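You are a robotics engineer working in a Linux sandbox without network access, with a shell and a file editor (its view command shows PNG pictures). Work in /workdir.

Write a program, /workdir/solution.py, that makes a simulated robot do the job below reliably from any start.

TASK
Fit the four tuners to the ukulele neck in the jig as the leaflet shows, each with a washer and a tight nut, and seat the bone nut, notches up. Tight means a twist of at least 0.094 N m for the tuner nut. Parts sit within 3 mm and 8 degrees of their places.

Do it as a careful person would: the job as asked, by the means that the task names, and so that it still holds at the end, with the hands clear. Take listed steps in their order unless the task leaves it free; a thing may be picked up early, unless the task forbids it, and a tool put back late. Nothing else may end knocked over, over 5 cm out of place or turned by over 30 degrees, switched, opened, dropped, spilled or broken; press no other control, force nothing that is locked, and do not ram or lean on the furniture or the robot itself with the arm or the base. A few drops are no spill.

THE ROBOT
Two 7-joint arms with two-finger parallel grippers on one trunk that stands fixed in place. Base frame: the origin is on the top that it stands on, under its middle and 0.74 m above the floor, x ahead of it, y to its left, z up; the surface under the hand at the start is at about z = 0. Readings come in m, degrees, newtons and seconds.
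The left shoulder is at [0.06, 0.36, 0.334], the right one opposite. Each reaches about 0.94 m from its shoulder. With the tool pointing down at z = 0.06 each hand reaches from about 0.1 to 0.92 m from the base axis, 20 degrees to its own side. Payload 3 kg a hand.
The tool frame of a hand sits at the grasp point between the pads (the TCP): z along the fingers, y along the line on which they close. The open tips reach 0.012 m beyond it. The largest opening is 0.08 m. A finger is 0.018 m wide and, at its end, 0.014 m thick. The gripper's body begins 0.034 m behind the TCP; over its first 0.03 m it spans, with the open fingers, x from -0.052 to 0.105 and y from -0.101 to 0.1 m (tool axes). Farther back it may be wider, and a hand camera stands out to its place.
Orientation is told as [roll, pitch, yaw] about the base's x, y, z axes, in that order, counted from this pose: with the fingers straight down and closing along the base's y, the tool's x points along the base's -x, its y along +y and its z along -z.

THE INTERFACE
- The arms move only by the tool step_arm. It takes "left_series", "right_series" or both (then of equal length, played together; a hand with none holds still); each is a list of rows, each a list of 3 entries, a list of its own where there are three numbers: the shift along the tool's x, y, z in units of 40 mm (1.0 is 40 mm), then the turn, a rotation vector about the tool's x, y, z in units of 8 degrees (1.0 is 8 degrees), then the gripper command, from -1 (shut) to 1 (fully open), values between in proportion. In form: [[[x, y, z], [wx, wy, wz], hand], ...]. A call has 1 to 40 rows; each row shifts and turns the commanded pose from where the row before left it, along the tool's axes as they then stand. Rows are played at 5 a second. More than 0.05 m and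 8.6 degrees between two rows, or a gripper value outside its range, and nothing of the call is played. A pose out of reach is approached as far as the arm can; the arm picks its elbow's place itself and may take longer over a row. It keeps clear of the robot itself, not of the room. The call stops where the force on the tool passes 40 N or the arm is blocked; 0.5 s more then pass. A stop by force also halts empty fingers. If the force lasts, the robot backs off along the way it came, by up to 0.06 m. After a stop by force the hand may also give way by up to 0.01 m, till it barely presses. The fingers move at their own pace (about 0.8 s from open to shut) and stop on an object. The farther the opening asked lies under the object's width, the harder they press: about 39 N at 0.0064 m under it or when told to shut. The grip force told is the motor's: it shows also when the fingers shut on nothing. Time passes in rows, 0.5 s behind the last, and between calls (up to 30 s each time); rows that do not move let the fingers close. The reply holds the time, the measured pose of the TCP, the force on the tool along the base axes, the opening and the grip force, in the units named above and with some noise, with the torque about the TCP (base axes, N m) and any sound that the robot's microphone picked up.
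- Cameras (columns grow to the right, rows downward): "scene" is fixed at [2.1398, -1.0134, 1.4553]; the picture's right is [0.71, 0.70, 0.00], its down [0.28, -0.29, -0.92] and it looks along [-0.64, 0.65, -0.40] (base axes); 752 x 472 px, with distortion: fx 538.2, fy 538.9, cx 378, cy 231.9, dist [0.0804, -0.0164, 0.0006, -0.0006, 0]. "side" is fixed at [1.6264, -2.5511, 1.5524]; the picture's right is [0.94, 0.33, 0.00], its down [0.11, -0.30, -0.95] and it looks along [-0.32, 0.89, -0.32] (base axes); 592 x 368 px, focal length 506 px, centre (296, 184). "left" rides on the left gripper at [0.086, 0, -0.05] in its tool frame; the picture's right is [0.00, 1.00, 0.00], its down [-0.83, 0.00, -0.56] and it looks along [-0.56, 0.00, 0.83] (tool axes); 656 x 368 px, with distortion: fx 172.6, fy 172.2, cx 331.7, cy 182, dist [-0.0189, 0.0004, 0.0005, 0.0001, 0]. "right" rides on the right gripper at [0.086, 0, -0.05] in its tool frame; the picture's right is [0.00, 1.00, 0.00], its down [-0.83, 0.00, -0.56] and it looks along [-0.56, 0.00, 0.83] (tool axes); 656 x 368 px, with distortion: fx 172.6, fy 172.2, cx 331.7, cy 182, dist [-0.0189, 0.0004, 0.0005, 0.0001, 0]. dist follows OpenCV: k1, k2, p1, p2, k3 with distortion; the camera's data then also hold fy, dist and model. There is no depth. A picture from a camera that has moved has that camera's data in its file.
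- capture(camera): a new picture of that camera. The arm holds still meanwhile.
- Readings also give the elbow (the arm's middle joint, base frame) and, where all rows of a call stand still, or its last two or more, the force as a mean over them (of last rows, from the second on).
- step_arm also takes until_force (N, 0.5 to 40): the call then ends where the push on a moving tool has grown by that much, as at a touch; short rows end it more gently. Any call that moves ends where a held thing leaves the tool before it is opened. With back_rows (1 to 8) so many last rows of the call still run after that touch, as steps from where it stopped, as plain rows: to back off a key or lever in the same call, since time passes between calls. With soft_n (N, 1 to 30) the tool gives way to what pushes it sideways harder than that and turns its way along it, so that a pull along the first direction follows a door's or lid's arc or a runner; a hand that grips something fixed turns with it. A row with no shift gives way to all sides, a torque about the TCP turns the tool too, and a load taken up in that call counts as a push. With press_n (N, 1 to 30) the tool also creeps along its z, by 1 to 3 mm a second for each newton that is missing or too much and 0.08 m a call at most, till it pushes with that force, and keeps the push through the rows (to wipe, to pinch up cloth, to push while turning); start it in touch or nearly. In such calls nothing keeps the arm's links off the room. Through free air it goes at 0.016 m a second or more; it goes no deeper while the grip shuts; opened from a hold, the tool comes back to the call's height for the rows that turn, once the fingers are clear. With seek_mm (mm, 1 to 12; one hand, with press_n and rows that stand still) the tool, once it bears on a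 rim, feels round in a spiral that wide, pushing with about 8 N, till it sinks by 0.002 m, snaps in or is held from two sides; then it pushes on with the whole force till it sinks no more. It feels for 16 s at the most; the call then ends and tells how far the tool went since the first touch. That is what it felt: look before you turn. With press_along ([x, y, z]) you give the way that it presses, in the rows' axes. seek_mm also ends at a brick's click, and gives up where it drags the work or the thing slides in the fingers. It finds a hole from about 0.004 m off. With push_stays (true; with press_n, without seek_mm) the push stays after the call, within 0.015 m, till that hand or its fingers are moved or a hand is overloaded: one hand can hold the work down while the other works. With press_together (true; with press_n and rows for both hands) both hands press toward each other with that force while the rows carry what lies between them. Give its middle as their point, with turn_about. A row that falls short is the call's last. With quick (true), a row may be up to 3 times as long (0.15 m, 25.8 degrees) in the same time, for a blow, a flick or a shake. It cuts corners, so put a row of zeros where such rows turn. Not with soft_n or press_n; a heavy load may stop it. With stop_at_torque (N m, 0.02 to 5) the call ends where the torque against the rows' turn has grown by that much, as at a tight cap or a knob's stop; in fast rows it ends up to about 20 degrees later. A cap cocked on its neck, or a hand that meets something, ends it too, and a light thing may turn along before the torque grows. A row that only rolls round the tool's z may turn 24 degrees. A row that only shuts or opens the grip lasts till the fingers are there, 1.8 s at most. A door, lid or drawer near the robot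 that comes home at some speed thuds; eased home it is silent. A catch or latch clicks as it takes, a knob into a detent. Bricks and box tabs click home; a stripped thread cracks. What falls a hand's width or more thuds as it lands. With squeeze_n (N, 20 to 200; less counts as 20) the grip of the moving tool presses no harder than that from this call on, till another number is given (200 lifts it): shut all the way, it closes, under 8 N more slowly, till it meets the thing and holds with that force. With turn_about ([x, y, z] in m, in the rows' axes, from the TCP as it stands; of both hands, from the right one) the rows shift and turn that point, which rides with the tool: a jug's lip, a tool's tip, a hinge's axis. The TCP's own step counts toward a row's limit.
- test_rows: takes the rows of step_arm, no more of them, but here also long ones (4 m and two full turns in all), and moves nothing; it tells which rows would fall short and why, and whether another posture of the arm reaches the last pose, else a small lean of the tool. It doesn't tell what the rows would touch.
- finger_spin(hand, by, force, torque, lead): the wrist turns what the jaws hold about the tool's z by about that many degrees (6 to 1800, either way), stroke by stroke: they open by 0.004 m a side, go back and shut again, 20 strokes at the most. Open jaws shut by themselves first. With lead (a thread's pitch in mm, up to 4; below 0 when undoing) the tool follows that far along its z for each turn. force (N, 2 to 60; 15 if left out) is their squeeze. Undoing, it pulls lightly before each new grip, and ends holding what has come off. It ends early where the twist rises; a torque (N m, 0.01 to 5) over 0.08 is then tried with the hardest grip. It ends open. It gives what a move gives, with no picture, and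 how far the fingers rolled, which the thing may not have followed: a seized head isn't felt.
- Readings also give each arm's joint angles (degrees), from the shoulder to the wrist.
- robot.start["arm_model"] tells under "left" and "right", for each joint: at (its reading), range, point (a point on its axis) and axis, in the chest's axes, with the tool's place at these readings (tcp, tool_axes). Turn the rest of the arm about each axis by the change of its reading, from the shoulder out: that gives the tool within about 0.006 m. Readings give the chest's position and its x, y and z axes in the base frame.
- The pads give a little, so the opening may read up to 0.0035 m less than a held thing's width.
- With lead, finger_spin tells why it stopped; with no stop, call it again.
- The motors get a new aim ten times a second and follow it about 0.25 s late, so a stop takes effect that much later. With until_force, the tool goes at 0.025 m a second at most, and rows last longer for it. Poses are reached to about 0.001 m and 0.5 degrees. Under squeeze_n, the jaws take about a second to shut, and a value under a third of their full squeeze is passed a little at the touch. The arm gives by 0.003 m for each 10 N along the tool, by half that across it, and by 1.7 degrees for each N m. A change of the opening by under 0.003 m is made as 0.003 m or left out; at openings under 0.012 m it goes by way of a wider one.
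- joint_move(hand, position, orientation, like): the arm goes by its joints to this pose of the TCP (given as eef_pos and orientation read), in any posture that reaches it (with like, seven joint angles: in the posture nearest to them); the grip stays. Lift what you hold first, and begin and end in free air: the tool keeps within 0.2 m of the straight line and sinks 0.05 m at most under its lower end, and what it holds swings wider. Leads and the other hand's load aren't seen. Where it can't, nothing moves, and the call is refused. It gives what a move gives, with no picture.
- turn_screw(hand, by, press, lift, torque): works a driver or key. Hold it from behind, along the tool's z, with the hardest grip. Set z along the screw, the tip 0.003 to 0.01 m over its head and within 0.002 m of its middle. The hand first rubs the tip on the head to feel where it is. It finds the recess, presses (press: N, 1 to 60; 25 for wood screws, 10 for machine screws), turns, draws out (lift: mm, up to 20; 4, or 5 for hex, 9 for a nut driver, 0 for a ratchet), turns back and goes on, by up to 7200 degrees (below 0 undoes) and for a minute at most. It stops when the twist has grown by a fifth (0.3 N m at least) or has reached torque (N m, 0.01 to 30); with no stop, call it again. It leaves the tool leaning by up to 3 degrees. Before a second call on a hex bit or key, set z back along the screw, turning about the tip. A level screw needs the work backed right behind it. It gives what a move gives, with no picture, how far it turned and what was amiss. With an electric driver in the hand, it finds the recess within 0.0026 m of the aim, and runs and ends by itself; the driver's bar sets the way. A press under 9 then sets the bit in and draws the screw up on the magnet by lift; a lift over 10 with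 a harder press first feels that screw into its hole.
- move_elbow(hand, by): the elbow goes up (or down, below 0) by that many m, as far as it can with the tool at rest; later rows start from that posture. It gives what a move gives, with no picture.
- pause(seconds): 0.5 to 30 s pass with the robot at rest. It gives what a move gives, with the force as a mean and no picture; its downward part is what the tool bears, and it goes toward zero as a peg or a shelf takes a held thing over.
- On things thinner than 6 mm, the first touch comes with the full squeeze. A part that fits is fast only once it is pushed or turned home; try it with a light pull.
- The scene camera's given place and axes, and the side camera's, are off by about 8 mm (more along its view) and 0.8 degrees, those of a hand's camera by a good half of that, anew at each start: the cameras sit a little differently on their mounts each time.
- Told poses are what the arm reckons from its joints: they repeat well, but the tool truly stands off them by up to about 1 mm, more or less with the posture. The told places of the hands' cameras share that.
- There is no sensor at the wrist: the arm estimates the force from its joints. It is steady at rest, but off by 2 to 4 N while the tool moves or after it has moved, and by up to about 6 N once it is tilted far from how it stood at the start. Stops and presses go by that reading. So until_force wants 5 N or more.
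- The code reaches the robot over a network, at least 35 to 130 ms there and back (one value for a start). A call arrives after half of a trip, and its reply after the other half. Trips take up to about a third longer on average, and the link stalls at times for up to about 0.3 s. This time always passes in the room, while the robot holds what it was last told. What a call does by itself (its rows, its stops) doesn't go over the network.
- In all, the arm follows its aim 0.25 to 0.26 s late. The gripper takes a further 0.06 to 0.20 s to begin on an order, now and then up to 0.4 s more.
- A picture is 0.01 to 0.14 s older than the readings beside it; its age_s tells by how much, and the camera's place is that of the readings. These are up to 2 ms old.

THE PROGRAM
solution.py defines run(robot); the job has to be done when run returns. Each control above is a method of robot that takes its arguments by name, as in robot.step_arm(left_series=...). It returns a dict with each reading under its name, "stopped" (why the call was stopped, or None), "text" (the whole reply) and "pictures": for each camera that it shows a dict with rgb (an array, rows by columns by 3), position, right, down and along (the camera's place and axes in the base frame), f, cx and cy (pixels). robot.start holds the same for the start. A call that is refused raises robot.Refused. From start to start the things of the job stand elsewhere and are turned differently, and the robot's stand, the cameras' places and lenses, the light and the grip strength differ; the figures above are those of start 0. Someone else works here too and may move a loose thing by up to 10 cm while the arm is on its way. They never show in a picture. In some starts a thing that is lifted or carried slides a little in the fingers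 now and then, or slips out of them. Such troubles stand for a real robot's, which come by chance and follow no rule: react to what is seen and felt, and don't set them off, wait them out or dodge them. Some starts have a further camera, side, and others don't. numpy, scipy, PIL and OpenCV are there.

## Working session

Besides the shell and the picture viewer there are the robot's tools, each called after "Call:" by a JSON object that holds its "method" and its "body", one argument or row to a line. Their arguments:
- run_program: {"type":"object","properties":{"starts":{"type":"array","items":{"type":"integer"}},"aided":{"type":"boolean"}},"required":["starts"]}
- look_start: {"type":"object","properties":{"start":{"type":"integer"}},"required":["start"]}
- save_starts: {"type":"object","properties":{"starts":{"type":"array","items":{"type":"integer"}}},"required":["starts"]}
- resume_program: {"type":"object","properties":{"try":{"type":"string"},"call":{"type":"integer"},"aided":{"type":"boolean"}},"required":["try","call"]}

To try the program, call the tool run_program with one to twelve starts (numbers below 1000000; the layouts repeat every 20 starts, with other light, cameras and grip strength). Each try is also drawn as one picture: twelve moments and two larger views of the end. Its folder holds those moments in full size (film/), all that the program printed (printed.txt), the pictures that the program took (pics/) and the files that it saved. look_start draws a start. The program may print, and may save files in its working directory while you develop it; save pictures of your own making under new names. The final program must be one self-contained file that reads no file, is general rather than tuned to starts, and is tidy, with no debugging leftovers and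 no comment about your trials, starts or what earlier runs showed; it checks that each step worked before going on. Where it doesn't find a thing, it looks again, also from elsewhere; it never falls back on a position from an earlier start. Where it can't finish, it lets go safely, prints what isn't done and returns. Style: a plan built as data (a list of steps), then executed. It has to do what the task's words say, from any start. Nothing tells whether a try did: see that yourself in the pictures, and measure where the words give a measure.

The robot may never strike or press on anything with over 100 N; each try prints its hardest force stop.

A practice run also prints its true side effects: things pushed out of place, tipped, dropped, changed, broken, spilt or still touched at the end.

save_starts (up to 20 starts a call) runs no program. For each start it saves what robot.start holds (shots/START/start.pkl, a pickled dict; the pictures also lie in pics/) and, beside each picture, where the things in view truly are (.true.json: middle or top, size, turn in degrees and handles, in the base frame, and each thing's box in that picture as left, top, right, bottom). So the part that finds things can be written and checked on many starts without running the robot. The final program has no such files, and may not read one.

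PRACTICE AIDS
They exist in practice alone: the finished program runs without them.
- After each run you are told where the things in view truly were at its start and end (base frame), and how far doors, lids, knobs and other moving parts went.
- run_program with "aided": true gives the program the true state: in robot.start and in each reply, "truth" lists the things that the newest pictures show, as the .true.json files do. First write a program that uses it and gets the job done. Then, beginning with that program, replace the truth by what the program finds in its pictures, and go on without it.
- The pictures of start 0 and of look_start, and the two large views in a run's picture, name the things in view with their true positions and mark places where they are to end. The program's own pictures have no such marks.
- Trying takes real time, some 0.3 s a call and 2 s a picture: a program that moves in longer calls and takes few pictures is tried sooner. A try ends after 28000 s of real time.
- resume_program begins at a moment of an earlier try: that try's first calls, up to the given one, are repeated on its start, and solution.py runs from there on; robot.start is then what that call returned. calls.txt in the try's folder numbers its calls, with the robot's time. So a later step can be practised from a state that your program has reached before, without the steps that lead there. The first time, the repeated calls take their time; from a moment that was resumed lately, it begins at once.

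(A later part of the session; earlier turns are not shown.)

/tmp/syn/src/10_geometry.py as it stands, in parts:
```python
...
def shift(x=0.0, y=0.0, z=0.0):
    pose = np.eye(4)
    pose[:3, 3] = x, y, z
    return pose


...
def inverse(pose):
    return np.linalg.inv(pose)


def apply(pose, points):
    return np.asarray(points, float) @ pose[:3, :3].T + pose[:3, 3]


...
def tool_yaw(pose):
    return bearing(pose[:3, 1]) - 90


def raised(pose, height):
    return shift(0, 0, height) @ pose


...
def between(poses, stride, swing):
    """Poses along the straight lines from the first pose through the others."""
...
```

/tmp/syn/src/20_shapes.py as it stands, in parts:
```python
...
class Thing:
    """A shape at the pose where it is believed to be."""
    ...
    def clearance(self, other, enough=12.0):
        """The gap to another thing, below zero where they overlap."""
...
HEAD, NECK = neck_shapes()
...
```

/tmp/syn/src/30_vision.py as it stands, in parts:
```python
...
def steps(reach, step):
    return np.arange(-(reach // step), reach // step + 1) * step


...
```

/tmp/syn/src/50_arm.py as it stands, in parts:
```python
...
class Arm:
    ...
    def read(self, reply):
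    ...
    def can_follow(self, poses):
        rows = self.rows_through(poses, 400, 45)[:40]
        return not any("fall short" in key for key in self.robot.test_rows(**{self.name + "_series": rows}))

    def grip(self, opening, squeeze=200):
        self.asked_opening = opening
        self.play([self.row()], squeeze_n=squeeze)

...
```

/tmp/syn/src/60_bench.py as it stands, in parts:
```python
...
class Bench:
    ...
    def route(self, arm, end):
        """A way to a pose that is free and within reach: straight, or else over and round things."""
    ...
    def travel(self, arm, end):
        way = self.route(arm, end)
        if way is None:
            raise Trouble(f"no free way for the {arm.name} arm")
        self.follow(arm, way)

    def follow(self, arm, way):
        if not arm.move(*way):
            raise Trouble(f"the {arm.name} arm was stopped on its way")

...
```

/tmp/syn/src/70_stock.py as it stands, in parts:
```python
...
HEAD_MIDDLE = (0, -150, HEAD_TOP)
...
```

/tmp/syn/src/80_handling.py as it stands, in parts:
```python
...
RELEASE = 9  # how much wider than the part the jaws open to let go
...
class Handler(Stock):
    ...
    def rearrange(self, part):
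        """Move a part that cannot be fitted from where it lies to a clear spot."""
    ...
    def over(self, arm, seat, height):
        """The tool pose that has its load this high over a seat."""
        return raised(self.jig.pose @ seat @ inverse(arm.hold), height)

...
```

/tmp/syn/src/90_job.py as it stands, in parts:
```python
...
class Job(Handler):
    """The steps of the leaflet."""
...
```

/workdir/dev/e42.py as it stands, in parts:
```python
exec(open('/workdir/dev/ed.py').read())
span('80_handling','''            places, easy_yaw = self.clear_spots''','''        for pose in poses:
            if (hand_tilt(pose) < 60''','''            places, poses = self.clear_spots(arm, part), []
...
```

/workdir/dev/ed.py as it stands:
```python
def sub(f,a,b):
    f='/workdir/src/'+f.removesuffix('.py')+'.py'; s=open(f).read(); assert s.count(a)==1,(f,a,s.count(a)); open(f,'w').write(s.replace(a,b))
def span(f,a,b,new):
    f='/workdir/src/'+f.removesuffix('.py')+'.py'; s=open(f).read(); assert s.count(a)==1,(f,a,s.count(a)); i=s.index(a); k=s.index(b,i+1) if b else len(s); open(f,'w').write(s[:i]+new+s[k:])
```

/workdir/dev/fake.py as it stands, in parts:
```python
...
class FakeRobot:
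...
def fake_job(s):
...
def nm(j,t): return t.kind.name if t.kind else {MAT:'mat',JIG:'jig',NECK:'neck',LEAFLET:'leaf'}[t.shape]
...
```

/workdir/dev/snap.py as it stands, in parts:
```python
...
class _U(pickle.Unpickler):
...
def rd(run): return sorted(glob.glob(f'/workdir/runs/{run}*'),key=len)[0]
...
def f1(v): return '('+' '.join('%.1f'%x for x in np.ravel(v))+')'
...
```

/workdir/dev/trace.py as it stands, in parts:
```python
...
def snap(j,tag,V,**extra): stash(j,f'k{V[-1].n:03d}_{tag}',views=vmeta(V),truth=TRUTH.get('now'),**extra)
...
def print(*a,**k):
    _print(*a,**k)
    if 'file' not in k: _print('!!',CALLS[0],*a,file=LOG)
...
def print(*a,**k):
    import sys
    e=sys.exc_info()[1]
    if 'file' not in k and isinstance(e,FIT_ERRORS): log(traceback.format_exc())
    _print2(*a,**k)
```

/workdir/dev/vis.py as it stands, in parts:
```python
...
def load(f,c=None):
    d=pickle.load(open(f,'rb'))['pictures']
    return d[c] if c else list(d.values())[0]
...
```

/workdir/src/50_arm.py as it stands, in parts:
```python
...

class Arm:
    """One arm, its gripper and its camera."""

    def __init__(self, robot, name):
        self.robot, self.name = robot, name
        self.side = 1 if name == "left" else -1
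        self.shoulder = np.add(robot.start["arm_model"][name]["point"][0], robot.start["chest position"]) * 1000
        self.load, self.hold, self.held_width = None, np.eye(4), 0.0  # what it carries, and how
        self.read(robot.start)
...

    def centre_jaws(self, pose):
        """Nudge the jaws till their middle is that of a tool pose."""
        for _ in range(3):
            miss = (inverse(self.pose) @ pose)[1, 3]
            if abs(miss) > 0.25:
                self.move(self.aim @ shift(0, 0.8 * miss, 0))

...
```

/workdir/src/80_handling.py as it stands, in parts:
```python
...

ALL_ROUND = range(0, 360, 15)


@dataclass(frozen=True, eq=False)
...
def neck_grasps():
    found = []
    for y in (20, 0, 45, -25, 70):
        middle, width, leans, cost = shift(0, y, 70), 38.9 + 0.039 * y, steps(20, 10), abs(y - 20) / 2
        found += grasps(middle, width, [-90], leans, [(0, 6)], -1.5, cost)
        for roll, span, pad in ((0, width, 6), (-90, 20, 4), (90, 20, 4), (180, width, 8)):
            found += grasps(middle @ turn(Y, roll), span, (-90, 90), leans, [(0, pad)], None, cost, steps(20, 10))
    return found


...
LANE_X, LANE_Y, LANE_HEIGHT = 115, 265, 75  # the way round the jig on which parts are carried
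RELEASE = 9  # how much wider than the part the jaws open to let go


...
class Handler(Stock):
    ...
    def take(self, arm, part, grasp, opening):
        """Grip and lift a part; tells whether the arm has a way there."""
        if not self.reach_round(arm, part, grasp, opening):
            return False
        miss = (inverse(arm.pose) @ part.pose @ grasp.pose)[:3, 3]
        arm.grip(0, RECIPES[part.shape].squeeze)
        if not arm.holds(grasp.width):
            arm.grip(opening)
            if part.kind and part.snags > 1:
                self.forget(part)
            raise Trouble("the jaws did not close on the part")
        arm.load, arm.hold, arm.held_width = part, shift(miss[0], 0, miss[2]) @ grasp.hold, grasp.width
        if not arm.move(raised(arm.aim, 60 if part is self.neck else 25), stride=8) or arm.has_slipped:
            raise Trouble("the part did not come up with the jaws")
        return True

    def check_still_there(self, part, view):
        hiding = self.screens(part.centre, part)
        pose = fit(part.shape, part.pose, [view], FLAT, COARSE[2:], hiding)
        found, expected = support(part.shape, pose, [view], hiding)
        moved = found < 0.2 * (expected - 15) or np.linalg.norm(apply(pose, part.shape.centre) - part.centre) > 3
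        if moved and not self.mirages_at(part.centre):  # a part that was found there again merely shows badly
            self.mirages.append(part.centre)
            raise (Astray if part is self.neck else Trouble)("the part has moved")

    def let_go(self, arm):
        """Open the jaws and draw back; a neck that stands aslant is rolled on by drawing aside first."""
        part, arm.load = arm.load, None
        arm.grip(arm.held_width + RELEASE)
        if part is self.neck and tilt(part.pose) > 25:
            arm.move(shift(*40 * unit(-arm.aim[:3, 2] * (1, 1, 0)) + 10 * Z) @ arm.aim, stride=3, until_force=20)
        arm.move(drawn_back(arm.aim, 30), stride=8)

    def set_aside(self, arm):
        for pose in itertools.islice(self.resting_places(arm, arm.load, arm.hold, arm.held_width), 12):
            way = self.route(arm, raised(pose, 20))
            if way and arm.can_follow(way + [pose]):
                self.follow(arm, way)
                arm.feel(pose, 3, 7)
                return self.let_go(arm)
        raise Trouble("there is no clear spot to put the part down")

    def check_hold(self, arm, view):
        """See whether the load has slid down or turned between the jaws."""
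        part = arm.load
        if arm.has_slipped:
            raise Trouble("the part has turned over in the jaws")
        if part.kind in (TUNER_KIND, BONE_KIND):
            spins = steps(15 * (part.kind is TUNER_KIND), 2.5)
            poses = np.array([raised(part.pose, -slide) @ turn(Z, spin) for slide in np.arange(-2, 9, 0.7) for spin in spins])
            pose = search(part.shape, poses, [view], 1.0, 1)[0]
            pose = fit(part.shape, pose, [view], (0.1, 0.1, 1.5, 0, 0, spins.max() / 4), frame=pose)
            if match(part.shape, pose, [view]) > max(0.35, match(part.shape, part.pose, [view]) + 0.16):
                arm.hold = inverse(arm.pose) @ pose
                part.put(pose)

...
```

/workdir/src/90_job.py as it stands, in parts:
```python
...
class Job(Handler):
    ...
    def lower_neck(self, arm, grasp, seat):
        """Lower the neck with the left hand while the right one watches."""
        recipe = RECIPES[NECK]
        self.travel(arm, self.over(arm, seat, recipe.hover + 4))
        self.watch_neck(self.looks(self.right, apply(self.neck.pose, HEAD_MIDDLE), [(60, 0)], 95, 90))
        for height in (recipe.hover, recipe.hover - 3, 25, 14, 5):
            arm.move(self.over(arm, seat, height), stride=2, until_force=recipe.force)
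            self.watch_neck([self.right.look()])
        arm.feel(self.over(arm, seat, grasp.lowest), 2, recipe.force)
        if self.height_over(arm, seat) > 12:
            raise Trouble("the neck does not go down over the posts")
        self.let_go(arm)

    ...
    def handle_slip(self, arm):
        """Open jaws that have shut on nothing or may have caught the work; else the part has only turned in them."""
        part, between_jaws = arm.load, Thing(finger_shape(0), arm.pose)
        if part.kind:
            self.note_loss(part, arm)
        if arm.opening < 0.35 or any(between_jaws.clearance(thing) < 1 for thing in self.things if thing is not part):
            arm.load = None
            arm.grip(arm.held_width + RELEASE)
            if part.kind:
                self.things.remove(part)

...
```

```bash
cd /workdir; sed -n 84,125p runs/043_start136/log.txt; awk '$1>=355 && $1<=395' runs/043_start136/moves.txt | cut -c1-200
```

```text
   tap (-0.7 -0.1 -0.3)
  jig 78 3 True (-0.4 0.1) m0.65
  look 78 tuner- (-20.0 -173.0 47.7) y-180 t2 s0.53 true+0.8 moved 0.8
== 9 make room for the neck call 334 real 665
== 10 lower the neck over the posts call 334 real 666
  jig 81 3 True (0.0 -0.0) m0.60
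  tuners 81 0.53 0.52 0.47 0.55
  neck at 86 (147.3 200.9 -12.4) (-7.3 1.5 179.0) corr (0.5 -0.5 -0.2) m0.67
  hover 87 m0.66 w142 (0.4 0.4 0.0)
  take right neck True tilt 5 yaw -91 open+14 cost 25 w41.7 miss (-0.6 0.0 0.3)
  set aside neck (155.6 4.6 -7.1) y-5 t1 s0.00 true+109.1
   STOP 378 step_arm stopped in row 5 (right hand): the held thing left the tool; the commanded pose is now the measured one
!! 378 lower the neck over the posts: the right arm was stopped on its way
  jig 90 3 False (0.0 0.0) m-0.01
!! 389 lower the neck over the posts: the jig is not where it was
 fixtures jig [481.47 -74.46   0.  ] yaw 13.0 tilt 0.0 0.49 neck (-16.8 13.8 -10.4) y-26 t11 s0.00 true+0.8 0.65 leaf (215.0 25.4) 0.30
  jig 97 3 True (0.4 -0.2) m0.58
  tuners 97 0.50 0.49 0.54 0.49
  neck at 102 (-88.6 20.4 -37.9) (9.1 -5.2 -25.7) corr (-0.4 -0.2 0.4) m0.70
  hover 103 m0.58 w277 (-0.1 -0.1 0.0)
  take left neck True tilt 10 yaw -103 open+14 cost 0 w40.2 miss (0.5 0.0 -0.0)
!! 442 lower the neck over the posts: the neck's head is not seen where it should be
  set aside neck (94.7 63.0 -6.3) y-1 t0 s0.00 true+122.1
 fixtures jig [472.98 -85.01   0.  ] yaw 19.7 tilt 0.0 0.63 neck (114.5 61.6 -11.8) y-8 t0 s0.00 true+0.9 0.68 leaf (219.2 23.7) 0.34
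  jig 111 3 True (0.1 -0.5) m0.74
  tuners 111 0.58 0.00 0.31 0.03
  jig 114 3 True (0.3 0.1) m0.75
  look 114 tuner (18.1 -172.7 51.6) y-0 t16 s0.57 true+1.0 moved 4.7
  look 117 tuner (17.9 -172.3 51.2) y-0 t15 s0.54 true+0.9 moved 0.4
  hover 118 m0.59 w178 (0.3 0.8 0.0)
  take right tuner True tilt 15 yaw 63 open+14 cost 0 w6.6 miss (-0.3 0.0 -0.1)
  jig 119 1 True (-0.2 0.4) m0.67
  jig 120 2 True (-0.0 0.0) m0.69
   tap (0.4 -0.1 -0.4)
  jig 123 3 True (-0.2 -0.4) m0.69
  look 123 tuner (19.1 -173.1 48.0) y-0 t0 s0.55 true+0.6 moved 0.6
  jig 126 3 True (0.5 -0.1) m0.77
  look 126 tuner (-51.0 -114.1 60.7) y-122 t111 s0.23 true+73.0 moved 28.4
  forget tuner- (-19.5 -126.9 48.0) y-180 t0 s0.52 true+64.4
  look 126 tuner- (-42.1 -200.3 60.8) y92 t92 s0.25 true+56.7 moved 21.2
 search head
  jig 129 3 True (-0.0 0.2) m0.74
356 step_arm left 6  (578.6 -151.1 146.7) (-0.1 0.1 -45.1) F (-0.7 0.9 -0.7) w80.0 j (-105.3 -53.1 137.5 79.2 37.7 62.4 -19.0) 
357 capture 85 left
359 step_arm left 4  (624.1 -105.5 146.9) (-0.1 0.1 -45.1) F (0.2 -1.2 -0.7) w80.0 j (-110.3 -54.0 136.7 78.0 38.6 63.1 -24.2) 
360 capture 86 left
362 step_arm left 21  (479.4 519.7 261.6) (0.2 0.1 -45.0) F (-0.9 -1.4 -1.6) w80.0 j (-69.1 -17.1 47.8 142.5 16.3 50.2 -78.1) 
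365 step_arm right 20  (565.4 -158.8 106.8) (4.7 -1.0 -91.0) F (1.2 -2.4 -0.4) w55.8 j (-98.1 -37.6 122.7 127.8 50.1 36.9 80.0) 
366 capture 87 right
367 step_arm right 4  (567.7 -159.5 87.2) (4.7 -1.0 -90.9) F (-0.4 0.5 0.7) w55.8 j (-100.7 -39.8 125.8 126.7 53.0 35.8 78.2) 
368 step_arm right 8 {'until_force': 8} (569.3 -158.3 67.5) (4.7 -1.0 -90.9) F (-0.3 -0.9 -0.4) w55.8 j (-103.8 -41.6 129.6 125.5 54.7 34.1 77.1) 
369 step_arm right 1 {'squeeze_n': 200} (569.3 -158.3 67.5) (4.7 -1.0 -90.9) F (-0.3 -0.8 -0.2) w41.7 j (-103.8 -41.5 129.6 125.6 54.7 34.1 77.1) 
370 step_arm right 10  (568.9 -158.6 127.5) (4.7 -1.1 -90.9) F (1.4 -0.6 -3.2) w41.7 j (-95.8 -36.1 119.3 127.6 47.3 39.0 81.7) 
373 step_arm right 33  (586.4 83.2 85.9) (0.8 0.0 86.0) F (-6.7 4.3 -0.9) w58.9 j (-110.0 -50.3 143.6 91.2 36.5 51.5 -66.3) 
374 step_arm right 10 {'until_force': 7} (588.0 83.7 69.2) (0.5 0.0 85.0) F (-3.3 0.7 -0.8) w58.5 j (-110.3 -52.3 143.9 90.5 37.9 50.3 -65.8) stopped in row 8 (right hand): the force on the tool chang
375 step_arm right 1 {'squeeze_n': 200} (587.9 83.8 69.2) (0.4 0.0 85.0) F (-3.0 1.3 -1.1) w58.5 j (-110.2 -52.3 143.9 90.5 37.8 50.2 -65.8) 
376 step_arm right 6  (587.6 83.1 97.9) (0.7 -0.2 84.7) F (-5.0 0.6 -2.8) w57.7 j (-109.0 -49.5 142.0 91.4 37.0 52.6 -65.3) 
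378 step_arm right 10  (466.8 -16.4 113.6) (0.0 -0.1 90.2) F (0.8 0.5 -3.2) w46.0 j (-92.9 -26.4 134.8 129.4 32.7 35.8 -72.6) stopped in row 5 (right hand): the held thing left the tool; the commanded
379 pause right 0 {'seconds': 1} (466.8 -16.4 113.6) (0.0 -0.1 90.2) F (0.9 0.5 -2.0) w50.3 j (-92.9 -26.4 134.8 129.4 32.7 35.8 -72.6) 
380 step_arm right 8 {'until_force': 15} (466.9 -16.9 158.0) (0.0 -0.1 90.2) F (0.3 -1.9 -1.9) w50.3 j (-87.4 -20.7 128.0 129.9 25.8 39.9 -68.1) 
382 step_arm right 8  (428.6 -136.6 124.9) (-0.2 -0.1 134.8) F (0.6 -1.0 0.6) w50.3 j (-91.3 -7.2 124.8 150.5 14.0 25.8 -113.6) 
383 capture 88 right
385 step_arm right 5  (422.2 -51.6 124.3) (0.1 0.1 135.1) F (0.7 -1.3 -1.3) w50.3 j (-90.8 -14.6 133.7 141.6 21.0 30.0 -109.7) 
386 capture 89 right
388 step_arm right 4  (368.9 -76.4 124.5) (0.0 0.1 135.1) F (1.6 0.2 -0.4) w50.3 j (-81.7 -4.4 125.8 152.7 8.3 25.0 -98.4) 
389 capture 90 right
390 pause right 0 {'seconds': 1} (369.0 -76.4 124.6) (0.1 0.1 135.1) F (1.6 0.2 -0.4) w50.3 j (-81.7 -4.4 125.8 152.7 8.3 25.0 -98.5) 
391 step_arm right 8 {'until_force': 15} (369.2 -76.7 169.5) (0.1 0.1 135.1) F (0.7 -1.3 0.6) w50.3 j (-86.5 7.8 127.4 152.1 -11.5 33.2 -84.3) 
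393 step_arm right 10  (560.5 -85.4 289.9) (0.1 -0.2 -179.9) F (-0.9 -0.6 0.6) w50.3 j (-93.6 -12.5 119.7 116.5 12.8 58.1 -160.4) 
394 capture 91 right
```

```bash
cd /workdir; ls runs/043_start136/film runs/043_start136/*.txt runs/043_start136/*.json 2>/dev/null; sed -n 370,381p runs/043_start136/calls.txt | cut -c1-160; cat > /tmp/a.py <<'E'
exec(open('/workdir/dev/snap.py').read())
for n,t in ((86,'mneck'),(87,'still'),(90,'jig'),(97,'jig')):
    f=sorted(glob.glob(rd('043_start136')+f'/k{n:03d}_{t}*.pkl'))[0]
    d=_U(open(f,'rb')).load()
    for x in d['truth']:
        if any(k in x['name'] for k in('neck','jig','ukulele tuner')): print(n,x['name'],f1(np.array(x['centre'])*1000),f1(np.array(x['size'])*1000),{k:v for k,v in x.items() if 'turn' in k or 'yaw' in k or 'tilt' in k})
E
python /tmp/a.py; ls runs/043_start136/pics | sed -n 88,100p
```

```text
runs/043_start136/calls.txt
runs/043_start136/log.txt
runs/043_start136/moves.txt
runs/043_start136/printed.txt

runs/043_start136/film:
00_0s.png
01_64s.png
02_109s.png
03_204s.png
04_313s.png
05_433s.png
06_673s.png
07_875s.png
08_1090s.png
09_1385s.png
10_1678s.png
11_2060s.png
370 422.9 s step_arm
371 423.2 s test_rows
372 423.2 s test_rows
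373 430.4 s step_arm
374 432.6 s step_arm
375 433.3 s step_arm
376 435.0 s step_arm
377 435.1 s test_rows
378 436.6 s step_arm
379 438.1 s pause
380 440.9 s step_arm
381 441.0 s test_rows
86 ukulele tuner (458.0 -115.0 69.0) (24.0 46.0 43.0) {'yaw': 91.0, 'tilt': 0}
86 ukulele tuner (458.0 -161.0 69.0) (24.0 46.0 43.0) {'yaw': 90.0, 'tilt': 0}
86 ukulele tuner (393.0 -115.0 69.0) (24.0 46.0 43.0) {'yaw': 91.0, 'tilt': 0}
86 ukulele tuner (393.0 -161.0 69.0) (24.0 46.0 43.0) {'yaw': 90.0, 'tilt': 0}
86 ukulele neck (572.0 -92.0 40.0) (417.0 66.0 57.0) {'yaw': -91.0, 'tilt': 5}
86 maple neck jig (425.0 10.0 33.0) (420.0 120.0 46.0) {'yaw': 90.0, 'tilt': 0}
87 ukulele tuner (458.0 -115.0 69.0) (24.0 46.0 43.0) {'yaw': 91.0, 'tilt': 0}
87 ukulele tuner (458.0 -161.0 69.0) (24.0 46.0 43.0) {'yaw': 90.0, 'tilt': 0}
87 ukulele tuner (393.0 -115.0 69.0) (24.0 46.0 43.0) {'yaw': 91.0, 'tilt': 0}
87 ukulele tuner (393.0 -161.0 69.0) (24.0 46.0 43.0) {'yaw': 90.0, 'tilt': 0}
87 ukulele neck (572.0 -92.0 40.0) (417.0 66.0 57.0) {'yaw': -91.0, 'tilt': 5}
87 maple neck jig (425.0 10.0 33.0) (420.0 120.0 46.0) {'yaw': 90.0, 'tilt': 0}
90 ukulele tuner (541.0 -190.0 69.0) (24.0 46.0 43.0) {'yaw': 102.0, 'tilt': 0}
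90 ukulele tuner (551.0 -234.0 69.0) (24.0 46.0 43.0) {'yaw': 103.0, 'tilt': 0}
90 ukulele tuner (479.0 -205.0 69.0) (24.0 46.0 43.0) {'yaw': 105.0, 'tilt': 0}
90 ukulele tuner (489.0 -249.0 69.0) (24.0 46.0 43.0) {'yaw': 103.0, 'tilt': 0}
90 ukulele neck (458.0 -71.0 39.0) (417.0 66.0 57.0) {'yaw': 78.0, 'tilt': 11}
90 maple neck jig (481.0 -75.0 33.0) (420.0 120.0 46.0) {'yaw': 103.0, 'tilt': 0}
97 ukulele tuner (541.0 -190.0 69.0) (24.0 46.0 43.0) {'yaw': 102.0, 'tilt': 0}
97 ukulele tuner (551.0 -234.0 69.0) (24.0 46.0 43.0) {'yaw': 103.0, 'tilt': 0}
97 ukulele tuner (479.0 -205.0 69.0) (24.0 46.0 43.0) {'yaw': 105.0, 'tilt': 0}
97 ukulele tuner (489.0 -249.0 69.0) (24.0 46.0 43.0) {'yaw': 103.0, 'tilt': 0}
97 ukulele neck (458.0 -71.0 39.0) (417.0 66.0 57.0) {'yaw': 78.0, 'tilt': 11}
97 maple neck jig (481.0 -75.0 33.0) (420.0 120.0 46.0) {'yaw': 103.0, 'tilt': 0}
106_right.png
1075_left.json
1075_left.png
1078_left.json
1078_left.png
109_right.json
109_right.png
1100_left.json
1100_left.png
1103_left.json
1103_left.png
1106_left.json
1106_left.png
```

View /workdir/runs/043_start136/film/05_433s.png

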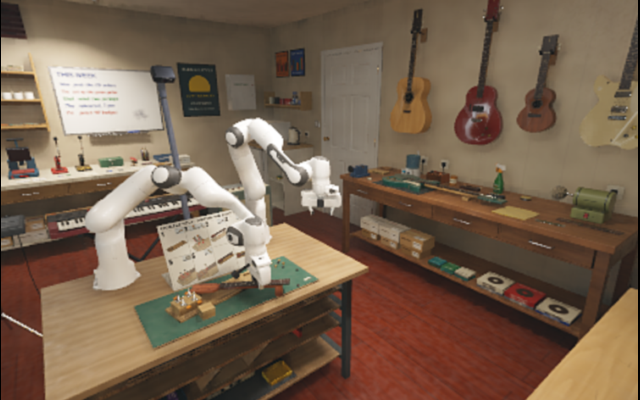

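```bash
cd /workdir; rm -f v/a.png; python - <<'E'
import cv2
im=cv2.imread('/workdir/runs/043_start136/film/05_433s.png'); print(im.shape)
cv2.imwrite('/workdir/v/a.png',cv2.resize(im[230:350,130:330],None,fx=5,fy=5,interpolation=cv2.INTER_CUBIC))
E
cat > /tmp/a.py <<'E'
exec(open('/workdir/dev/fake.py').read())
exec(open('/workdir/dev/snap.py').read().split('\n',1)[1])
fake_job(0)
j=_U(open(sorted(glob.glob(rd('043_start136')+'/k087_still*.pkl'))[0],'rb')).load()['job']
j.robot=j.left.robot=j.right.robot=FakeRobot()
old=Job.follow
def fol(self,arm,way):
    if arm.load:
        for p in list(between([arm.aim]+way,35,8)):
            N=Thing(NECK,p@arm.hold); L=inverse(j.jig.pose)
            print(f1(p[:3,3]),round(tool_yaw(p)),'head',f1(apply(L@N.pose,HEAD_MIDDLE)),'low %.0f'%N.low[2],min((round(float(N.clearance(t)),1),nm(j,t)) for t in j.things if t is not j.neck))
    old(self,arm,way)
Job.follow=fol
j.rearrange(j.neck)
E
python /tmp/a.py
```

```text
(400, 640, 3)
(569.2 -158.9 130.0) -91 head (147.3 50.9 122.3) low 76 (27.8, 'mat')
(569.2 -158.9 130.0) -91 head (147.3 50.9 122.3) low 76 (27.8, 'mat')
(569.2 -158.9 130.0) -91 head (147.3 50.9 122.3) low 76 (27.8, 'mat')
(570.1 -148.9 130.0) -83 head (119.2 59.4 122.4) low 76 (21.3, 'jig')
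(570.9 -139.0 130.0) -76 head (91.7 64.2 122.6) low 76 (12.0, 'tuner')
(571.8 -129.0 130.0) -68 head (65.0 65.3 122.8) low 76 (12.0, 'tuner')
(572.7 -119.0 130.0) -61 head (39.7 62.9 122.9) low 76 (12.0, 'tuner')
(573.5 -109.0 130.0) -53 head (16.4 57.1 123.0) low 76 (12.0, 'tuner')
(574.4 -99.0 130.0) -46 head (-4.8 48.3 123.3) low 76 (12.0, 'tuner')
(575.3 -89.0 130.0) -38 head (-23.2 36.8 123.3) low 76 (12.0, 'tuner')
(576.2 -79.0 130.0) -31 head (-38.7 23.0 123.5) low 76 (12.0, 'tuner')
(577.0 -69.0 130.0) -23 head (-50.9 7.2 123.7) low 76 (12.0, 'leaf')
(577.9 -59.0 130.0) -16 head (-59.6 -10.1 123.8) low 76 (12.0, 'leaf')
(578.8 -49.0 130.0) -8 head (-64.7 -28.4 123.9) low 76 (12.0, 'leaf')
(579.7 -39.0 130.0) 0 head (-66.0 -47.3 124.2) low 76 (12.0, 'leaf')
(580.5 -29.0 130.0) 7 head (-63.4 -66.2 124.2) low 76 (12.0, 'leaf')
(581.4 -19.0 130.0) 15 head (-57.1 -84.6 124.4) low 76 (12.0, 'leaf')
(582.3 -9.0 130.0) 22 head (-47.2 -102.0 124.6) low 76 (12.0, 'leaf')
(583.1 0.9 130.0) 30 head (-33.7 -118.0 124.7) low 76 (12.0, 'tuner')
(584.0 10.9 130.0) 37 head (-16.9 -132.2 124.8) low 76 (12.0, 'tuner')
(584.9 20.9 130.0) 45 head (2.9 -144.0 125.1) low 76 (12.0, 'tuner')
(585.8 30.9 130.0) 52 head (25.4 -153.2 125.1) low 76 (12.0, 'tuner')
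(586.6 40.9 130.0) 60 head (50.3 -159.3 125.3) low 76 (12.0, 'tuner')
(587.5 50.9 130.0) 67 head (77.0 -162.2 125.5) low 76 (12.0, 'tuner')
(588.4 60.9 130.0) 75 head (105.3 -161.5 125.6) low 76 (12.0, 'tuner')
(589.2 70.9 130.0) 82 head (134.5 -157.2 125.7) low 76 (28.0, 'mat')
(590.1 80.9 130.0) 90 head (164.2 -149.2 126.0) low 76 (28.0, 'mat')
(590.1 80.9 130.0) 90 head (164.2 -149.2 126.0) low 76 (28.0, 'mat')
(590.1 80.9 130.0) 90 head (164.2 -149.2 126.0) low 76 (28.0, 'mat')
(590.1 80.9 107.5) 90 head (164.2 -149.2 103.5) low 54 (12.0, 'mat')
(590.1 80.9 85.0) 90 head (164.2 -149.2 81.0) low 31 (12.0, 'mat')
```

View /workdir/v/a.png

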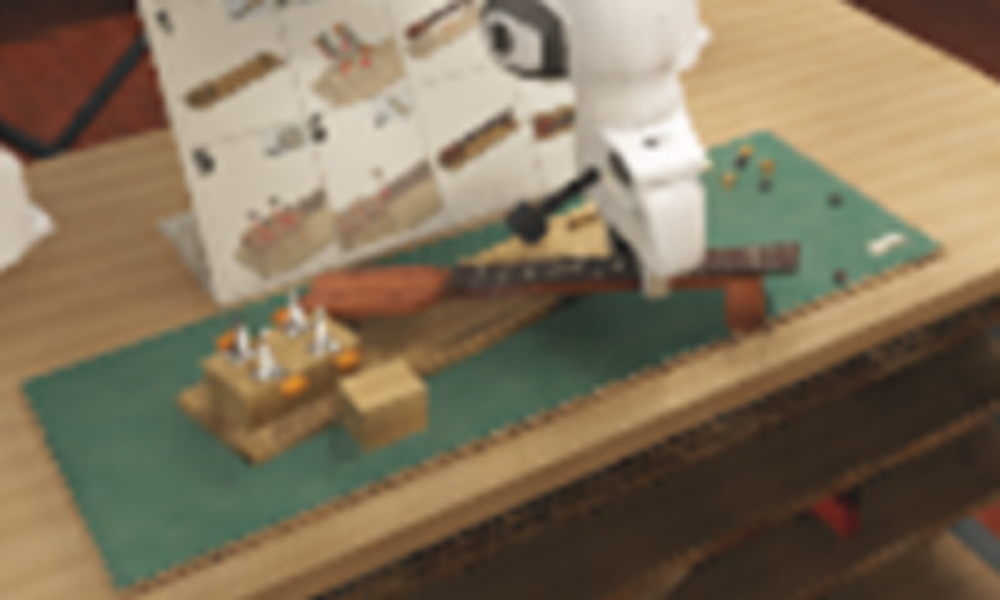

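```bash
cd /workdir; for d in runs/04[0-3]_* runs/03[7-9]_*; do grep -H -A1 -E "take (left|right) neck" $d/log.txt 2>/dev/null | grep -v '^--' | sed -e 's/runs.//' -e 's/.log.txt//' | cut -c1-135 | paste - - | sed -E 's/\t[0-9a-z_]+-/ |/' | grep -v "cost 0 .*watch.*(-\?0\.[0-9] " ; done | cut -c1-210 | head -50; sed -n '/^NECK/,/^)/p' src/20_shapes.py | head -40
```

```text
040_start16:  take right neck True tilt 5 yaw -91 open+14 cost 25 w41.8 miss (-0.0 0.0 0.7) |  set aside neck (164.7 0.3 -10.6) y0 t0 s0.00 true+105.4
043_start116:  take right neck True tilt 5 yaw -91 open+14 cost 25 w41.6 miss (0.2 0.0 0.0) |  set aside neck (165.1 0.7 -10.9) y-0 t0 s0.00 true+106.2
043_start136:  take right neck True tilt 5 yaw -91 open+14 cost 25 w41.7 miss (-0.6 0.0 0.3) |  set aside neck (155.6 4.6 -7.1) y-5 t1 s0.00 true+109.1
043_start136:  take left neck True tilt 10 yaw -103 open+14 cost 0 w40.2 miss (0.5 0.0 -0.0) |!! 442 lower the neck over the posts: the neck's head is not seen where it should be
037_start16:  take right neck True tilt 21 yaw 89 open+14 cost 10 w40.0 miss (0.3 0.0 -0.3) |  set aside neck (148.4 -3.2 -11.6) y6 t0 s0.00 true+100.1
037_start5:  take left neck True tilt 6 yaw -84 open+14 cost 0 w39.9 miss (0.1 0.0 0.8) |   STOP 269 step_arm stopped in row 8 (left hand): the held thing left the tool; the commanded pose is now the measured o
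037_start9:  take left neck True tilt 0 yaw -90 open+14 cost 0 w39.9 miss (-0.1 0.0 0.0) |   STOP 342 step_arm stopped in row 4 (left hand): the held thing left the tool; the commanded pose is now the measured 
039_start9:  take right neck True tilt 15 yaw -266 open+14 cost 25 w20.3 miss (-0.4 0.0 -0.1) |  set aside neck (179.3 3.0 22.2) y15 t44 s0.00 true+57.4
NECK_AXIS = np.array([0.0, 0.0, 70.0])
BUSH_TOP, POST_TOP = 32.0, 43.0
WASHER_HEIGHT, NUT_HEIGHT, BONE_HEIGHT = 1.6, 6.5, 10.0
FINGERTIP = 12.4
UNSEEN = dict(rims=(0, 0), sides=0)  # for solids whose edges are not looked for


def tuner_shape(side, spacing=1.5):
    """A tuner with its shaft along x, offset to the left (side 1) or right (side -1)."""
    knob = [(23, -6.5), (25, -9), (33, -9), (36.6, -5.5), (36.6, 5.5), (33, 9), (25, 9), (23, 6.5)]
    return Shape([
        box((-9.6, 9.6), (-9.6, 9.6), (0, 11.3), rims=(0.4, 1), sides=0.5),
        cone((3.85, 3.85), (11.3, BUSH_TOP), rims=(0, 0)),
        cone((3, 2.2), (BUSH_TOP, 37.3), rims=(0, 0)),
        cone((2.2, 3), (37.3, 42.2), rims=(0, 1)),
        cone((2.1, 2.1), (9.6, 23), shift(0, 5 * side, 6) @ turn(Y, 90), rims=(0, 0)),
        prism(np.add(knob, (0, 5 * side)), (3.2, 8.8), smooth=True)], spacing=spacing)


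def jig_shape():
    drawn = []
    for x, y in POSTS:
        out = np.sign(x)
        rim = [(15.5, 1.5), (10.3, 1.5), (10.3, -10.3), (-10.3, -10.3), (-10.3, 10.3), (10.3, 10.3)]
        drawn += marks([(x + out * u, y + v, BLOCK_TOP) for u, v in rim], closed=False, weight=2)
    solids = [box((-60, 60), (-210, 210), (MAT_TOP, PLATE_TOP), rims=(0, 0.2), sides=0),
              box((-34.5, 34.5), (-198, -102), (PLATE_TOP, BLOCK_TOP), rims=(0, 0.7), sides=0)]
    solids += [box(xs, (144, 184), (PLATE_TOP, 32), rims=(0, 0), sides=0)
               for xs in ((27, 37), (-37, -27))]
    return Shape(solids, drawn, spacing=2.5)


def neck_shapes():
    """The head by itself, and the whole neck."""
    def back(y, half_width):
        angles = np.linspace(0, np.pi, 7)
        return np.c_[half_width * np.cos(angles), np.full(7, y), 73 - 13.5 * np.sin(angles)]

    half = [(22.5, -206.5), (32.8, -196), (32.8, -110), (18, -94)]
    head = prism(mirrored(half), (HEAD_BOTTOM, HEAD_TOP), rims=(0.3, 0), sides=0)
```

```bash
cd /workdir; for r in 043_start116 040_start16; do grep -A4 "take right neck" runs/$r/log.txt | cut -c1-150; grep -E "step_arm right .* w41\.[0-9]" runs/$r/moves.txt | cut -c1-150; done; for r in 041_start21 042_start101; do grep -A14 "== 10" runs/$r/log.txt | cut -c1-140; done; sed -n '/^def neck_shapes/,/^def washer/p' src/20_shapes.py | head -50
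```

```text
  take right neck True tilt 5 yaw -91 open+14 cost 25 w41.6 miss (0.2 0.0 0.0)
  set aside neck (165.1 0.7 -10.9) y-0 t0 s0.00 true+106.2
  jig 87 3 True (0.0 0.3) m0.57
  tuners 87 0.50 0.52 0.54 0.50
  neck at 92 (163.7 0.1 -11.1) (0.1 -0.0 -0.4) corr (-1.1 -0.6 -0.5) m0.71
354 step_arm right 1 {'squeeze_n': 200} (568.8 -158.7 67.1) (4.8 -1.3 -90.8) F (0.3 0.9 -0.1) w41.6 j (89.9 59.6 -66.3 123.6 74.5 50.4 68.3) 
355 step_arm right 10  (568.5 -158.3 127.2) (4.8 -0.8 -90.8) F (0.3 1.1 -1.9) w41.6 j (94.4 54.5 -73.8 125.5 67.4 53.6 71.1) 
358 step_arm right 33  (589.5 80.7 84.5) (0.0 0.0 89.9) F (0.1 0.3 -1.3) w41.6 j (74.0 53.2 -42.1 90.9 42.3 52.9 -73.1) 
359 step_arm right 9 {'until_force': 7} (590.4 80.9 65.0) (0.0 0.1 89.9) F (0.7 0.6 -0.5) w41.6 j (73.7 55.6 -41.7 90.0 44.0 52.0 -73.8) 
  take right neck True tilt 5 yaw -91 open+14 cost 25 w41.8 miss (-0.0 0.0 0.7)
  set aside neck (164.7 0.3 -10.6) y0 t0 s0.00 true+105.4
  jig 96 3 True (0.1 -0.1) m0.59
  tuners 96 0.51 0.50 0.50 0.52
  neck at 101 (164.3 1.6 -12.9) (0.2 0.1 0.0) corr (-0.9 1.1 -2.6) m0.67
358 step_arm right 1 {'squeeze_n': 200} (569.5 -159.0 65.9) (4.6 -0.6 -90.8) F (1.0 -0.3 0.6) w41.8 j (-86.2 -69.9 107.8 123.0 83.1 60.2 65.9) 
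359 step_arm right 10  (569.0 -159.5 125.6) (4.6 -0.7 -90.8) F (-0.3 0.0 -2.5) w41.8 j (-82.8 -67.1 100.3 124.5 77.2 64.6 67.7) 
362 step_arm right 33  (590.3 79.4 86.0) (-0.2 0.2 90.1) F (1.4 -0.1 -2.3) w41.8 j (-96.3 -63.3 122.2 89.5 58.7 61.6 -79.9) 
363 step_arm right 9 {'until_force': 7} (589.8 79.8 66.0) (-0.2 0.1 90.2) F (0.7 0.4 -1.3) w41.8 j (-97.0 -64.9 123.7 89.0 60.0 60.2 -80.4) 
== 10 lower the neck over the posts call 251 real 441
  jig 68 3 True (0.0 -0.2) m0.56
  tuners 68 0.51 0.53 0.56 0.50
  neck at 73 (200.5 204.9 -40.0) (0.6 14.1 172.9) corr (-1.5 1.9 -0.2) m0.72
  hover 74 m0.55 w281 (0.8 0.1 0.0)
  take left neck True tilt 9 yaw 84 open+14 cost 0 w40.0 miss (0.0 0.0 0.4)
  watch 75 head (2.0 0.6 40.1) (0.3 -0.2 0.6) corr (1.5 0.8 -1.8) m0.70
  watch 76 head (-0.3 0.3 37.2) (0.3 -0.5 0.1) corr (0.1 0.2 -0.0) m0.66
  watch 77 head (0.1 0.2 35.0) (-0.1 -0.1 0.1) corr (0.1 -0.2 0.1) m0.65
  watch 78 head (-0.0 -0.0 24.9) (-0.1 -0.1 0.1) corr (-0.1 -0.0 -0.1) m0.60
  watch 79 head (0.5 -1.4 19.0) (-0.4 0.8 0.3) corr (0.0 -0.8 3.9) m0.56
  watch 80 head (0.2 0.3 1.7) (0.5 -0.4 -0.2) corr (0.2 0.1 -3.2) m0.47
  neck at 85 (-1.0 -0.6 -0.0) (0.1 -0.4 -0.5) corr (-1.4 -0.7 -2.2) m0.60
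  jig 85 5 True (-0.5 -0.2) m0.60
  tuners 85 0.48 0.44 0.42 0.47
def neck_shapes():
    """The head by itself, and the whole neck."""
    def back(y, half_width):
        angles = np.linspace(0, np.pi, 7)
        return np.c_[half_width * np.cos(angles), np.full(7, y), 73 - 13.5 * np.sin(angles)]

    half = [(22.5, -206.5), (32.8, -196), (32.8, -110), (18, -94)]
    head = prism(mirrored(half), (HEAD_BOTTOM, HEAD_TOP), rims=(0.3, 0), sides=0)
    drawn = marks(outline(half[::-1] + [(0, -201)] + [(-x, y) for x, y in half], HEAD_TOP), closed=False)
    for x, y in POSTS:
        drawn += marks(ring(4.25, HEAD_TOP, 16, x, y), weight=2) + marks(ring(4.25, HEAD_BOTTOM, 16, x, y), -Z, weight=2)
    frets = -85 + 432 * (1 - 2 ** (-np.arange(16) / 12))
    dots = [edge for fret in (5, 7, 10, 12, 15)
            for edge in marks(ring(2.6, FRETBOARD_TOP, 8, 0, frets[fret - 1:fret + 1].mean()))]
    heel = ring(1, 0, 12)[:, :2] * (24, 18) + (0, 164)
    return Shape([head], drawn, spacing=2.5), Shape([
        head, box((-18, 18), (-94, -91), (HEAD_BOTTOM, 76), rims=(0, 1), sides=0),
        prism(mirrored([(17.8, -85), (23.5, 210.5)]), (73, FRETBOARD_TOP), rims=(0.1, 0.6), sides=0),
        Solid(back(-94, 17.8), back(186, 23), smooth=True, rims=(0, 0), sides=0.3),
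        prism(heel, (PLATE_TOP, 70), smooth=True, rims=(0.4, 0), sides=0.4)], drawn + dots, spacing=2.5)


def ring_part(solid, hole, height):
    return Shape([solid], marks(ring(hole, height)) + marks(ring(hole, 0), -Z), spacing=1.2)


def bone_shape():
    notches = []
    for y in (-13.9, -13.1, -4.9, -4.1, 4.1, 4.9, 13.1, 13.9):
        notches += marks([(-2, y, BONE_HEIGHT), (2, y, BONE_HEIGHT)], closed=False, weight=0.5)
    return Shape([box((-2.5, 2.5), (-18, 18), (0, BONE_HEIGHT))], notches, spacing=1.2)


def mat_shape():
    """The mat with its pegs and the neck's rest; its frame is that of an unmoved jig."""
    solids = [box((-90, 230), (-360, 360), (0, MAT_TOP), **UNSEEN),
              box((140, 190), (-175, -125), (MAT_TOP, REST_TOP), rims=(0, 0.3), sides=0)]
    solids += [prism(ring(5.5, 0, 8, x, y)[:, :2], (MAT_TOP, PEG_SHOULDER), **UNSEEN) for x, y in PEGS]
    return Shape(solids, marks(outline(rectangle((-86.4, 226), (-357.5, 357.5)), MAT_TOP)), spacing=5)


@lru_cache
def finger_shape(opening):
    """The fingers at this opening, in the tool's frame."""
    solids = []
    for side in (-1, 1):
        def section(inner, outer, half, z):
            return outline(rectangle((-half, half), side * (opening / 2 + np.array([inner, outer]))), z)
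        solids += [Solid(section(0, 14, 9, FINGERTIP), section(0, 14, 9, -6)),
                   Solid(section(7, 15, 10, -6), section(11, 26, 12, -21)),grep: runs/041_start21/log.txt: No such file or directory
```

```bash
cd /workdir; for d in runs/04[0-3]_* runs/03[5-9]_*; do grep -H -m1 "  watch" $d/log.txt 2>/dev/null | sed -e 's/runs.//' -e 's/.log.txt//' ; done | awk '{gsub(/[()]/,""); print $1,$5,$6,$7,"rot",$8,$9,$10,"corr",$12,$13,$14}' | sort -k4 -n | awk 'NR<=8 || NR>52' ; grep -l "head is not seen" runs/0[34]*/log.txt; grep -h -E "watch.*corr \([^ ]+ [^ ]+ -?([5-9]|[1-9][0-9])\." runs/0[34]*/log.txt | head
```

```text
035_start6: 0.8 0.6 39.2 rot 1.6 0.3 0.1 corr 0.3 0.4 -1.9
035_start8: -0.2 -0.2 40.0 rot 0.2 0.0 -0.2 corr 0.6 -0.3 0.1
037_start17: 2.3 -0.9 40.1 rot 0.5 0.7 0.5 corr 0.6 -0.1 -1.0
042_start101: 2.0 0.6 40.1 rot 0.3 -0.2 0.6 corr 1.5 0.8 -1.8
035_start15: -0.5 -1.0 40.2 rot 0.1 1.2 -0.4 corr -1.0 -1.0 -2.2
043_start117: -0.6 0.5 40.2 rot 0.4 0.1 -0.1 corr -0.3 0.1 -1.5
043_start136: -0.4 0.4 40.2 rot 0.5 -0.4 -0.2 corr 0.9 0.6 -1.1
040_start9: -0.8 0.2 40.6 rot 0.5 0.6 -0.2 corr 0.0 -0.3 -1.3
040_start14: -0.3 0.7 42.7 rot -0.2 0.2 -0.1 corr 1.0 -0.2 1.0
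040_start23: -0.4 -0.4 42.7 rot -0.2 0.4 -0.0 corr -0.8 0.0 -0.1
042_start108: -0.9 0.5 42.7 rot -0.3 0.3 -0.5 corr -0.6 0.5 0.4
037_start4: -0.6 0.5 42.8 rot 0.1 0.7 -0.0 corr 0.0 0.3 -0.3
042_start105: 0.9 -0.4 42.8 rot 0.2 -0.5 0.3 corr 0.5 -1.2 1.1
035_start10: -0.1 -0.4 43.0 rot -0.4 0.3 -0.0 corr -0.2 -0.6 0.4
040_start32: 0.3 0.4 43.0 rot 0.3 0.5 0.1 corr -0.0 0.3 0.3
043_start114: 0.8 -0.7 43.0 rot -0.0 0.8 0.2 corr 0.7 -0.3 0.4
043_start118: -0.9 0.1 43.0 rot 0.1 -0.4 -0.3 corr 0.1 -0.9 0.1
043_start128: 0.8 -0.1 43.0 rot 0.0 0.3 0.2 corr 0.1 0.2 0.6
037_start16: -0.1 -0.1 43.2 rot -0.5 -0.0 -0.1 corr -0.1 -0.4 0.4
042_start102: -0.6 -0.6 43.3 rot -0.5 0.1 -0.5 corr 0.1 -0.4 0.2
043_start137: 0.8 0.0 43.5 rot 0.0 0.2 0.1 corr 0.5 0.0 1.7
042_start110: 0.4 0.9 43.7 rot -0.1 0.3 0.3 corr 1.0 0.9 0.9
runs/043_start136/log.txt
  watch 117 head (0.4 -0.6 32.2) (-2.3 0.2 0.1) corr (0.1 -0.1 7.3) m0.60
  watch 118 head (-0.1 0.2 23.5) (-3.0 0.0 0.0) corr (0.2 0.3 9.3) m0.57
  watch 112 head (-0.3 -0.6 20.4) (-1.9 -0.2 0.1) corr (-0.0 0.0 6.9) m0.53
  watch 113 head (-0.0 -0.8 9.8) (-1.5 -0.2 0.0) corr (-0.1 -0.4 5.5) m0.46
  watch 82 head (-0.3 0.3 21.3) (-2.2 -0.1 -0.0) corr (0.1 0.2 7.6) m0.62
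  watch 87 head (0.3 0.1 0.3) (0.3 -0.6 -0.2) corr (-0.1 0.2 -5.1) m0.43
  watch 97 head (0.5 -0.2 18.5) (-1.4 0.0 0.1) corr (-0.1 0.3 5.1) m0.56
  watch 73 head (0.1 0.1 18.3) (-1.0 -0.1 0.1) corr (0.1 -0.6 5.3) m0.46
  watch 80 head (-0.8 -0.4 20.3) (-2.0 0.1 -0.1) corr (0.3 0.2 5.6) m0.55
```

```bash
cd /workdir; cat > /tmp/e.py <<'E'
exec(open('/workdir/dev/ed.py').read())
sub('80_handling','''    for y in (20, 0, 45, -25, 70):
        middle, width, leans, cost = shift(0, y, 70), 38.9 + 0.039 * y, steps(20, 10), abs(y - 20) / 2''',
'''    for y in NECK_BALANCE + np.array([0, -20, 25, -45, 50]):
        middle, width, leans, cost = shift(0, y, 70), 38.9 + 0.039 * y, steps(20, 10), abs(y - NECK_BALANCE) / 2''')
sub('80_handling','''ALL_ROUND = range(0, 360, 15)
''','''ALL_ROUND = range(0, 360, 15)
NECK_BALANCE = 20  # where along its length the neck hangs level
''')
sub('80_handling','''raised(arm.aim, 60 if part is self.neck else 25), stride=8)''','''raised(arm.aim, self.lift(arm)), stride=8)''')
sub('80_handling','''    def check_still_there(self''','''    def lift(self, arm):
        """How high a load is lifted; a neck that is held off its balance may dip."""
        return 60 + 1.2 * abs(inverse(arm.hold)[1, 3] - NECK_BALANCE) if arm.load is self.neck else 25

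    def check_still_there(self''')
sub('80_handling','''way = self.route(arm, raised(pose, 20))
            if way and arm.can_follow(way + [pose]):
                self.follow(arm, way)
''','''way = self.route(arm, raised(pose, self.lift(arm) - 5))
            if way and arm.can_follow(way + [pose]):
                self.follow(arm, way + [raised(pose, 20)])
''')
sub('80_handling','''        arm.grip(arm.held_width + RELEASE)
        if part is self.neck and''','''        arm.release()
        if part is self.neck and''')
sub('80_handling','''        part, arm.load = arm.load, None
        arm.release()''','''        part = arm.load
        arm.release()''')
sub('80_handling','''RELEASE = 9  # how much wider than the part the jaws open to let go
''','')
sub('50_arm','''class Arm:''','''RELEASE = 9  # how much wider than a part the jaws open to let go


class Arm:''')
sub('50_arm','''    def centre_jaws''','''    def release(self):
        self.load = None
        self.grip(max(self.held_width, self.opening) + RELEASE)

    def centre_jaws''')
sub('90_job','''            arm.load = None
            arm.grip(arm.held_width + RELEASE)
''','''            arm.release()
''')
sub('90_job','''        self.travel(arm, self.over(arm, seat, recipe.hover + 4))
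''','''        self.travel(arm, self.over(arm, seat, self.lift(arm) - 18))
        self.travel(arm, self.over(arm, seat, recipe.hover + 4))
''')
E
python /tmp/e.py; grep -n "== 14" runs/043_start118/log.txt; sed -n '/== 14/,$p' runs/043_start118/log.txt | cut -c1-140 | head -70
```

```text
120:== 14 put on washer 4 call 486 real 824
== 14 put on washer 4 call 486 real 824
  look 116 washer (-0.5 304.3 18.0) y10 t0 s0.69 true+0.4 moved 0.3
  look 116 nut (17.2 350.5 9.8) y-15 t3 s0.75 true+0.3 moved 0.8
  hover 117 m0.58 w69 (-0.2 -0.4 0.0)
  take left washer True tilt 0 yaw -65 open+14 cost 0 w15.0 miss (0.1 0.0 0.1)
  jig 118 1 True (0.5 0.8) m0.50
!! 534 put on washer 4: no free way for the left arm
  set aside washer (128.9 288.5 17.8) y75 t0 s0.69 true+58.5
  look 121 washer (129.1 289.0 10.0) y9 t0 s0.92 true+0.5 moved 7.8
  look 124 washer (129.2 288.8 10.0) y18 t0 s0.78 true+0.6 moved 0.2
  hover 125 m0.83 w69 (-0.3 0.1 0.0)
  take left washer True tilt 0 yaw -57 open+14 cost 40 w15.0 miss (0.2 0.0 0.3)
  jig 126 1 True (-0.5 -0.2) m0.56
!! 597 put on washer 4: no free way for the left arm
  set aside washer (129.3 288.9 11.8) y-15 t0 s0.78 true+57.6
  look 129 washer (129.3 287.7 10.0) y17 t0 s0.79 true+0.4 moved 2.2
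  hover 130 m0.84 w68 (-0.2 0.1 0.0)
  take left washer True tilt 0 yaw -59 open+14 cost 40 w15.0 miss (-0.3 0.0 0.3)
  hold 131 m0.57 w15.0 true (2.4 -0.4 -1.5) 
  jig 131 1 True (-0.3 -0.2) m0.50
!! 654 put on washer 4: no free way for the left arm
  set aside washer (129.0 288.7 11.6) y120 t0 s0.79 true+58.1
  look 134 washer (127.3 286.3 10.0) y121 t0 s0.81 true+0.6 moved 3.3
  hover 135 m0.85 w68 (-0.6 0.1 0.0)
  take left washer True tilt 0 yaw -59 open+14 cost 40 w15.0 miss (-0.1 0.0 0.5)
  jig 136 1 True (0.3 -0.4) m0.51
!! 709 put on washer 4: no free way for the left arm
  set aside washer (129.5 289.0 11.6) y45 t0 s0.81 true+59.0
  look 139 washer (129.6 288.9 10.0) y47 t0 s0.82 true+0.7 moved 1.6
  hover 140 m0.83 w68 (-0.5 -0.4 0.0)
  take left washer True tilt 0 yaw -58 open+14 cost 40 w15.0 miss (-0.2 0.0 0.3)
  jig 141 1 True (-0.1 -0.4) m0.52
!! 766 put on washer 4: no free way for the left arm
  set aside washer (129.5 288.9 12.2) y80 t0 s0.82 true+57.1
  look 144 washer (129.4 289.1 10.0) y10 t0 s0.88 true+0.3 moved 2.2
  hover 145 m0.85 w68 (-0.0 0.1 0.0)
   STOP 791 step_arm stopped in row 2 (left hand): the held thing left the tool; the commanded pose is now the measured one
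!! 791 put on washer 4: the part did not come up with the jaws
!! 791 Not done: put on washer 4; screw on and tighten nut 1; screw on and tighten nut 2; screw on and tighten nut 3; screw on and tighten n
== 99 let go call 791 real 1081
== 20 move the hands clear call 794 real 1084
end real 1086 calls 796
```

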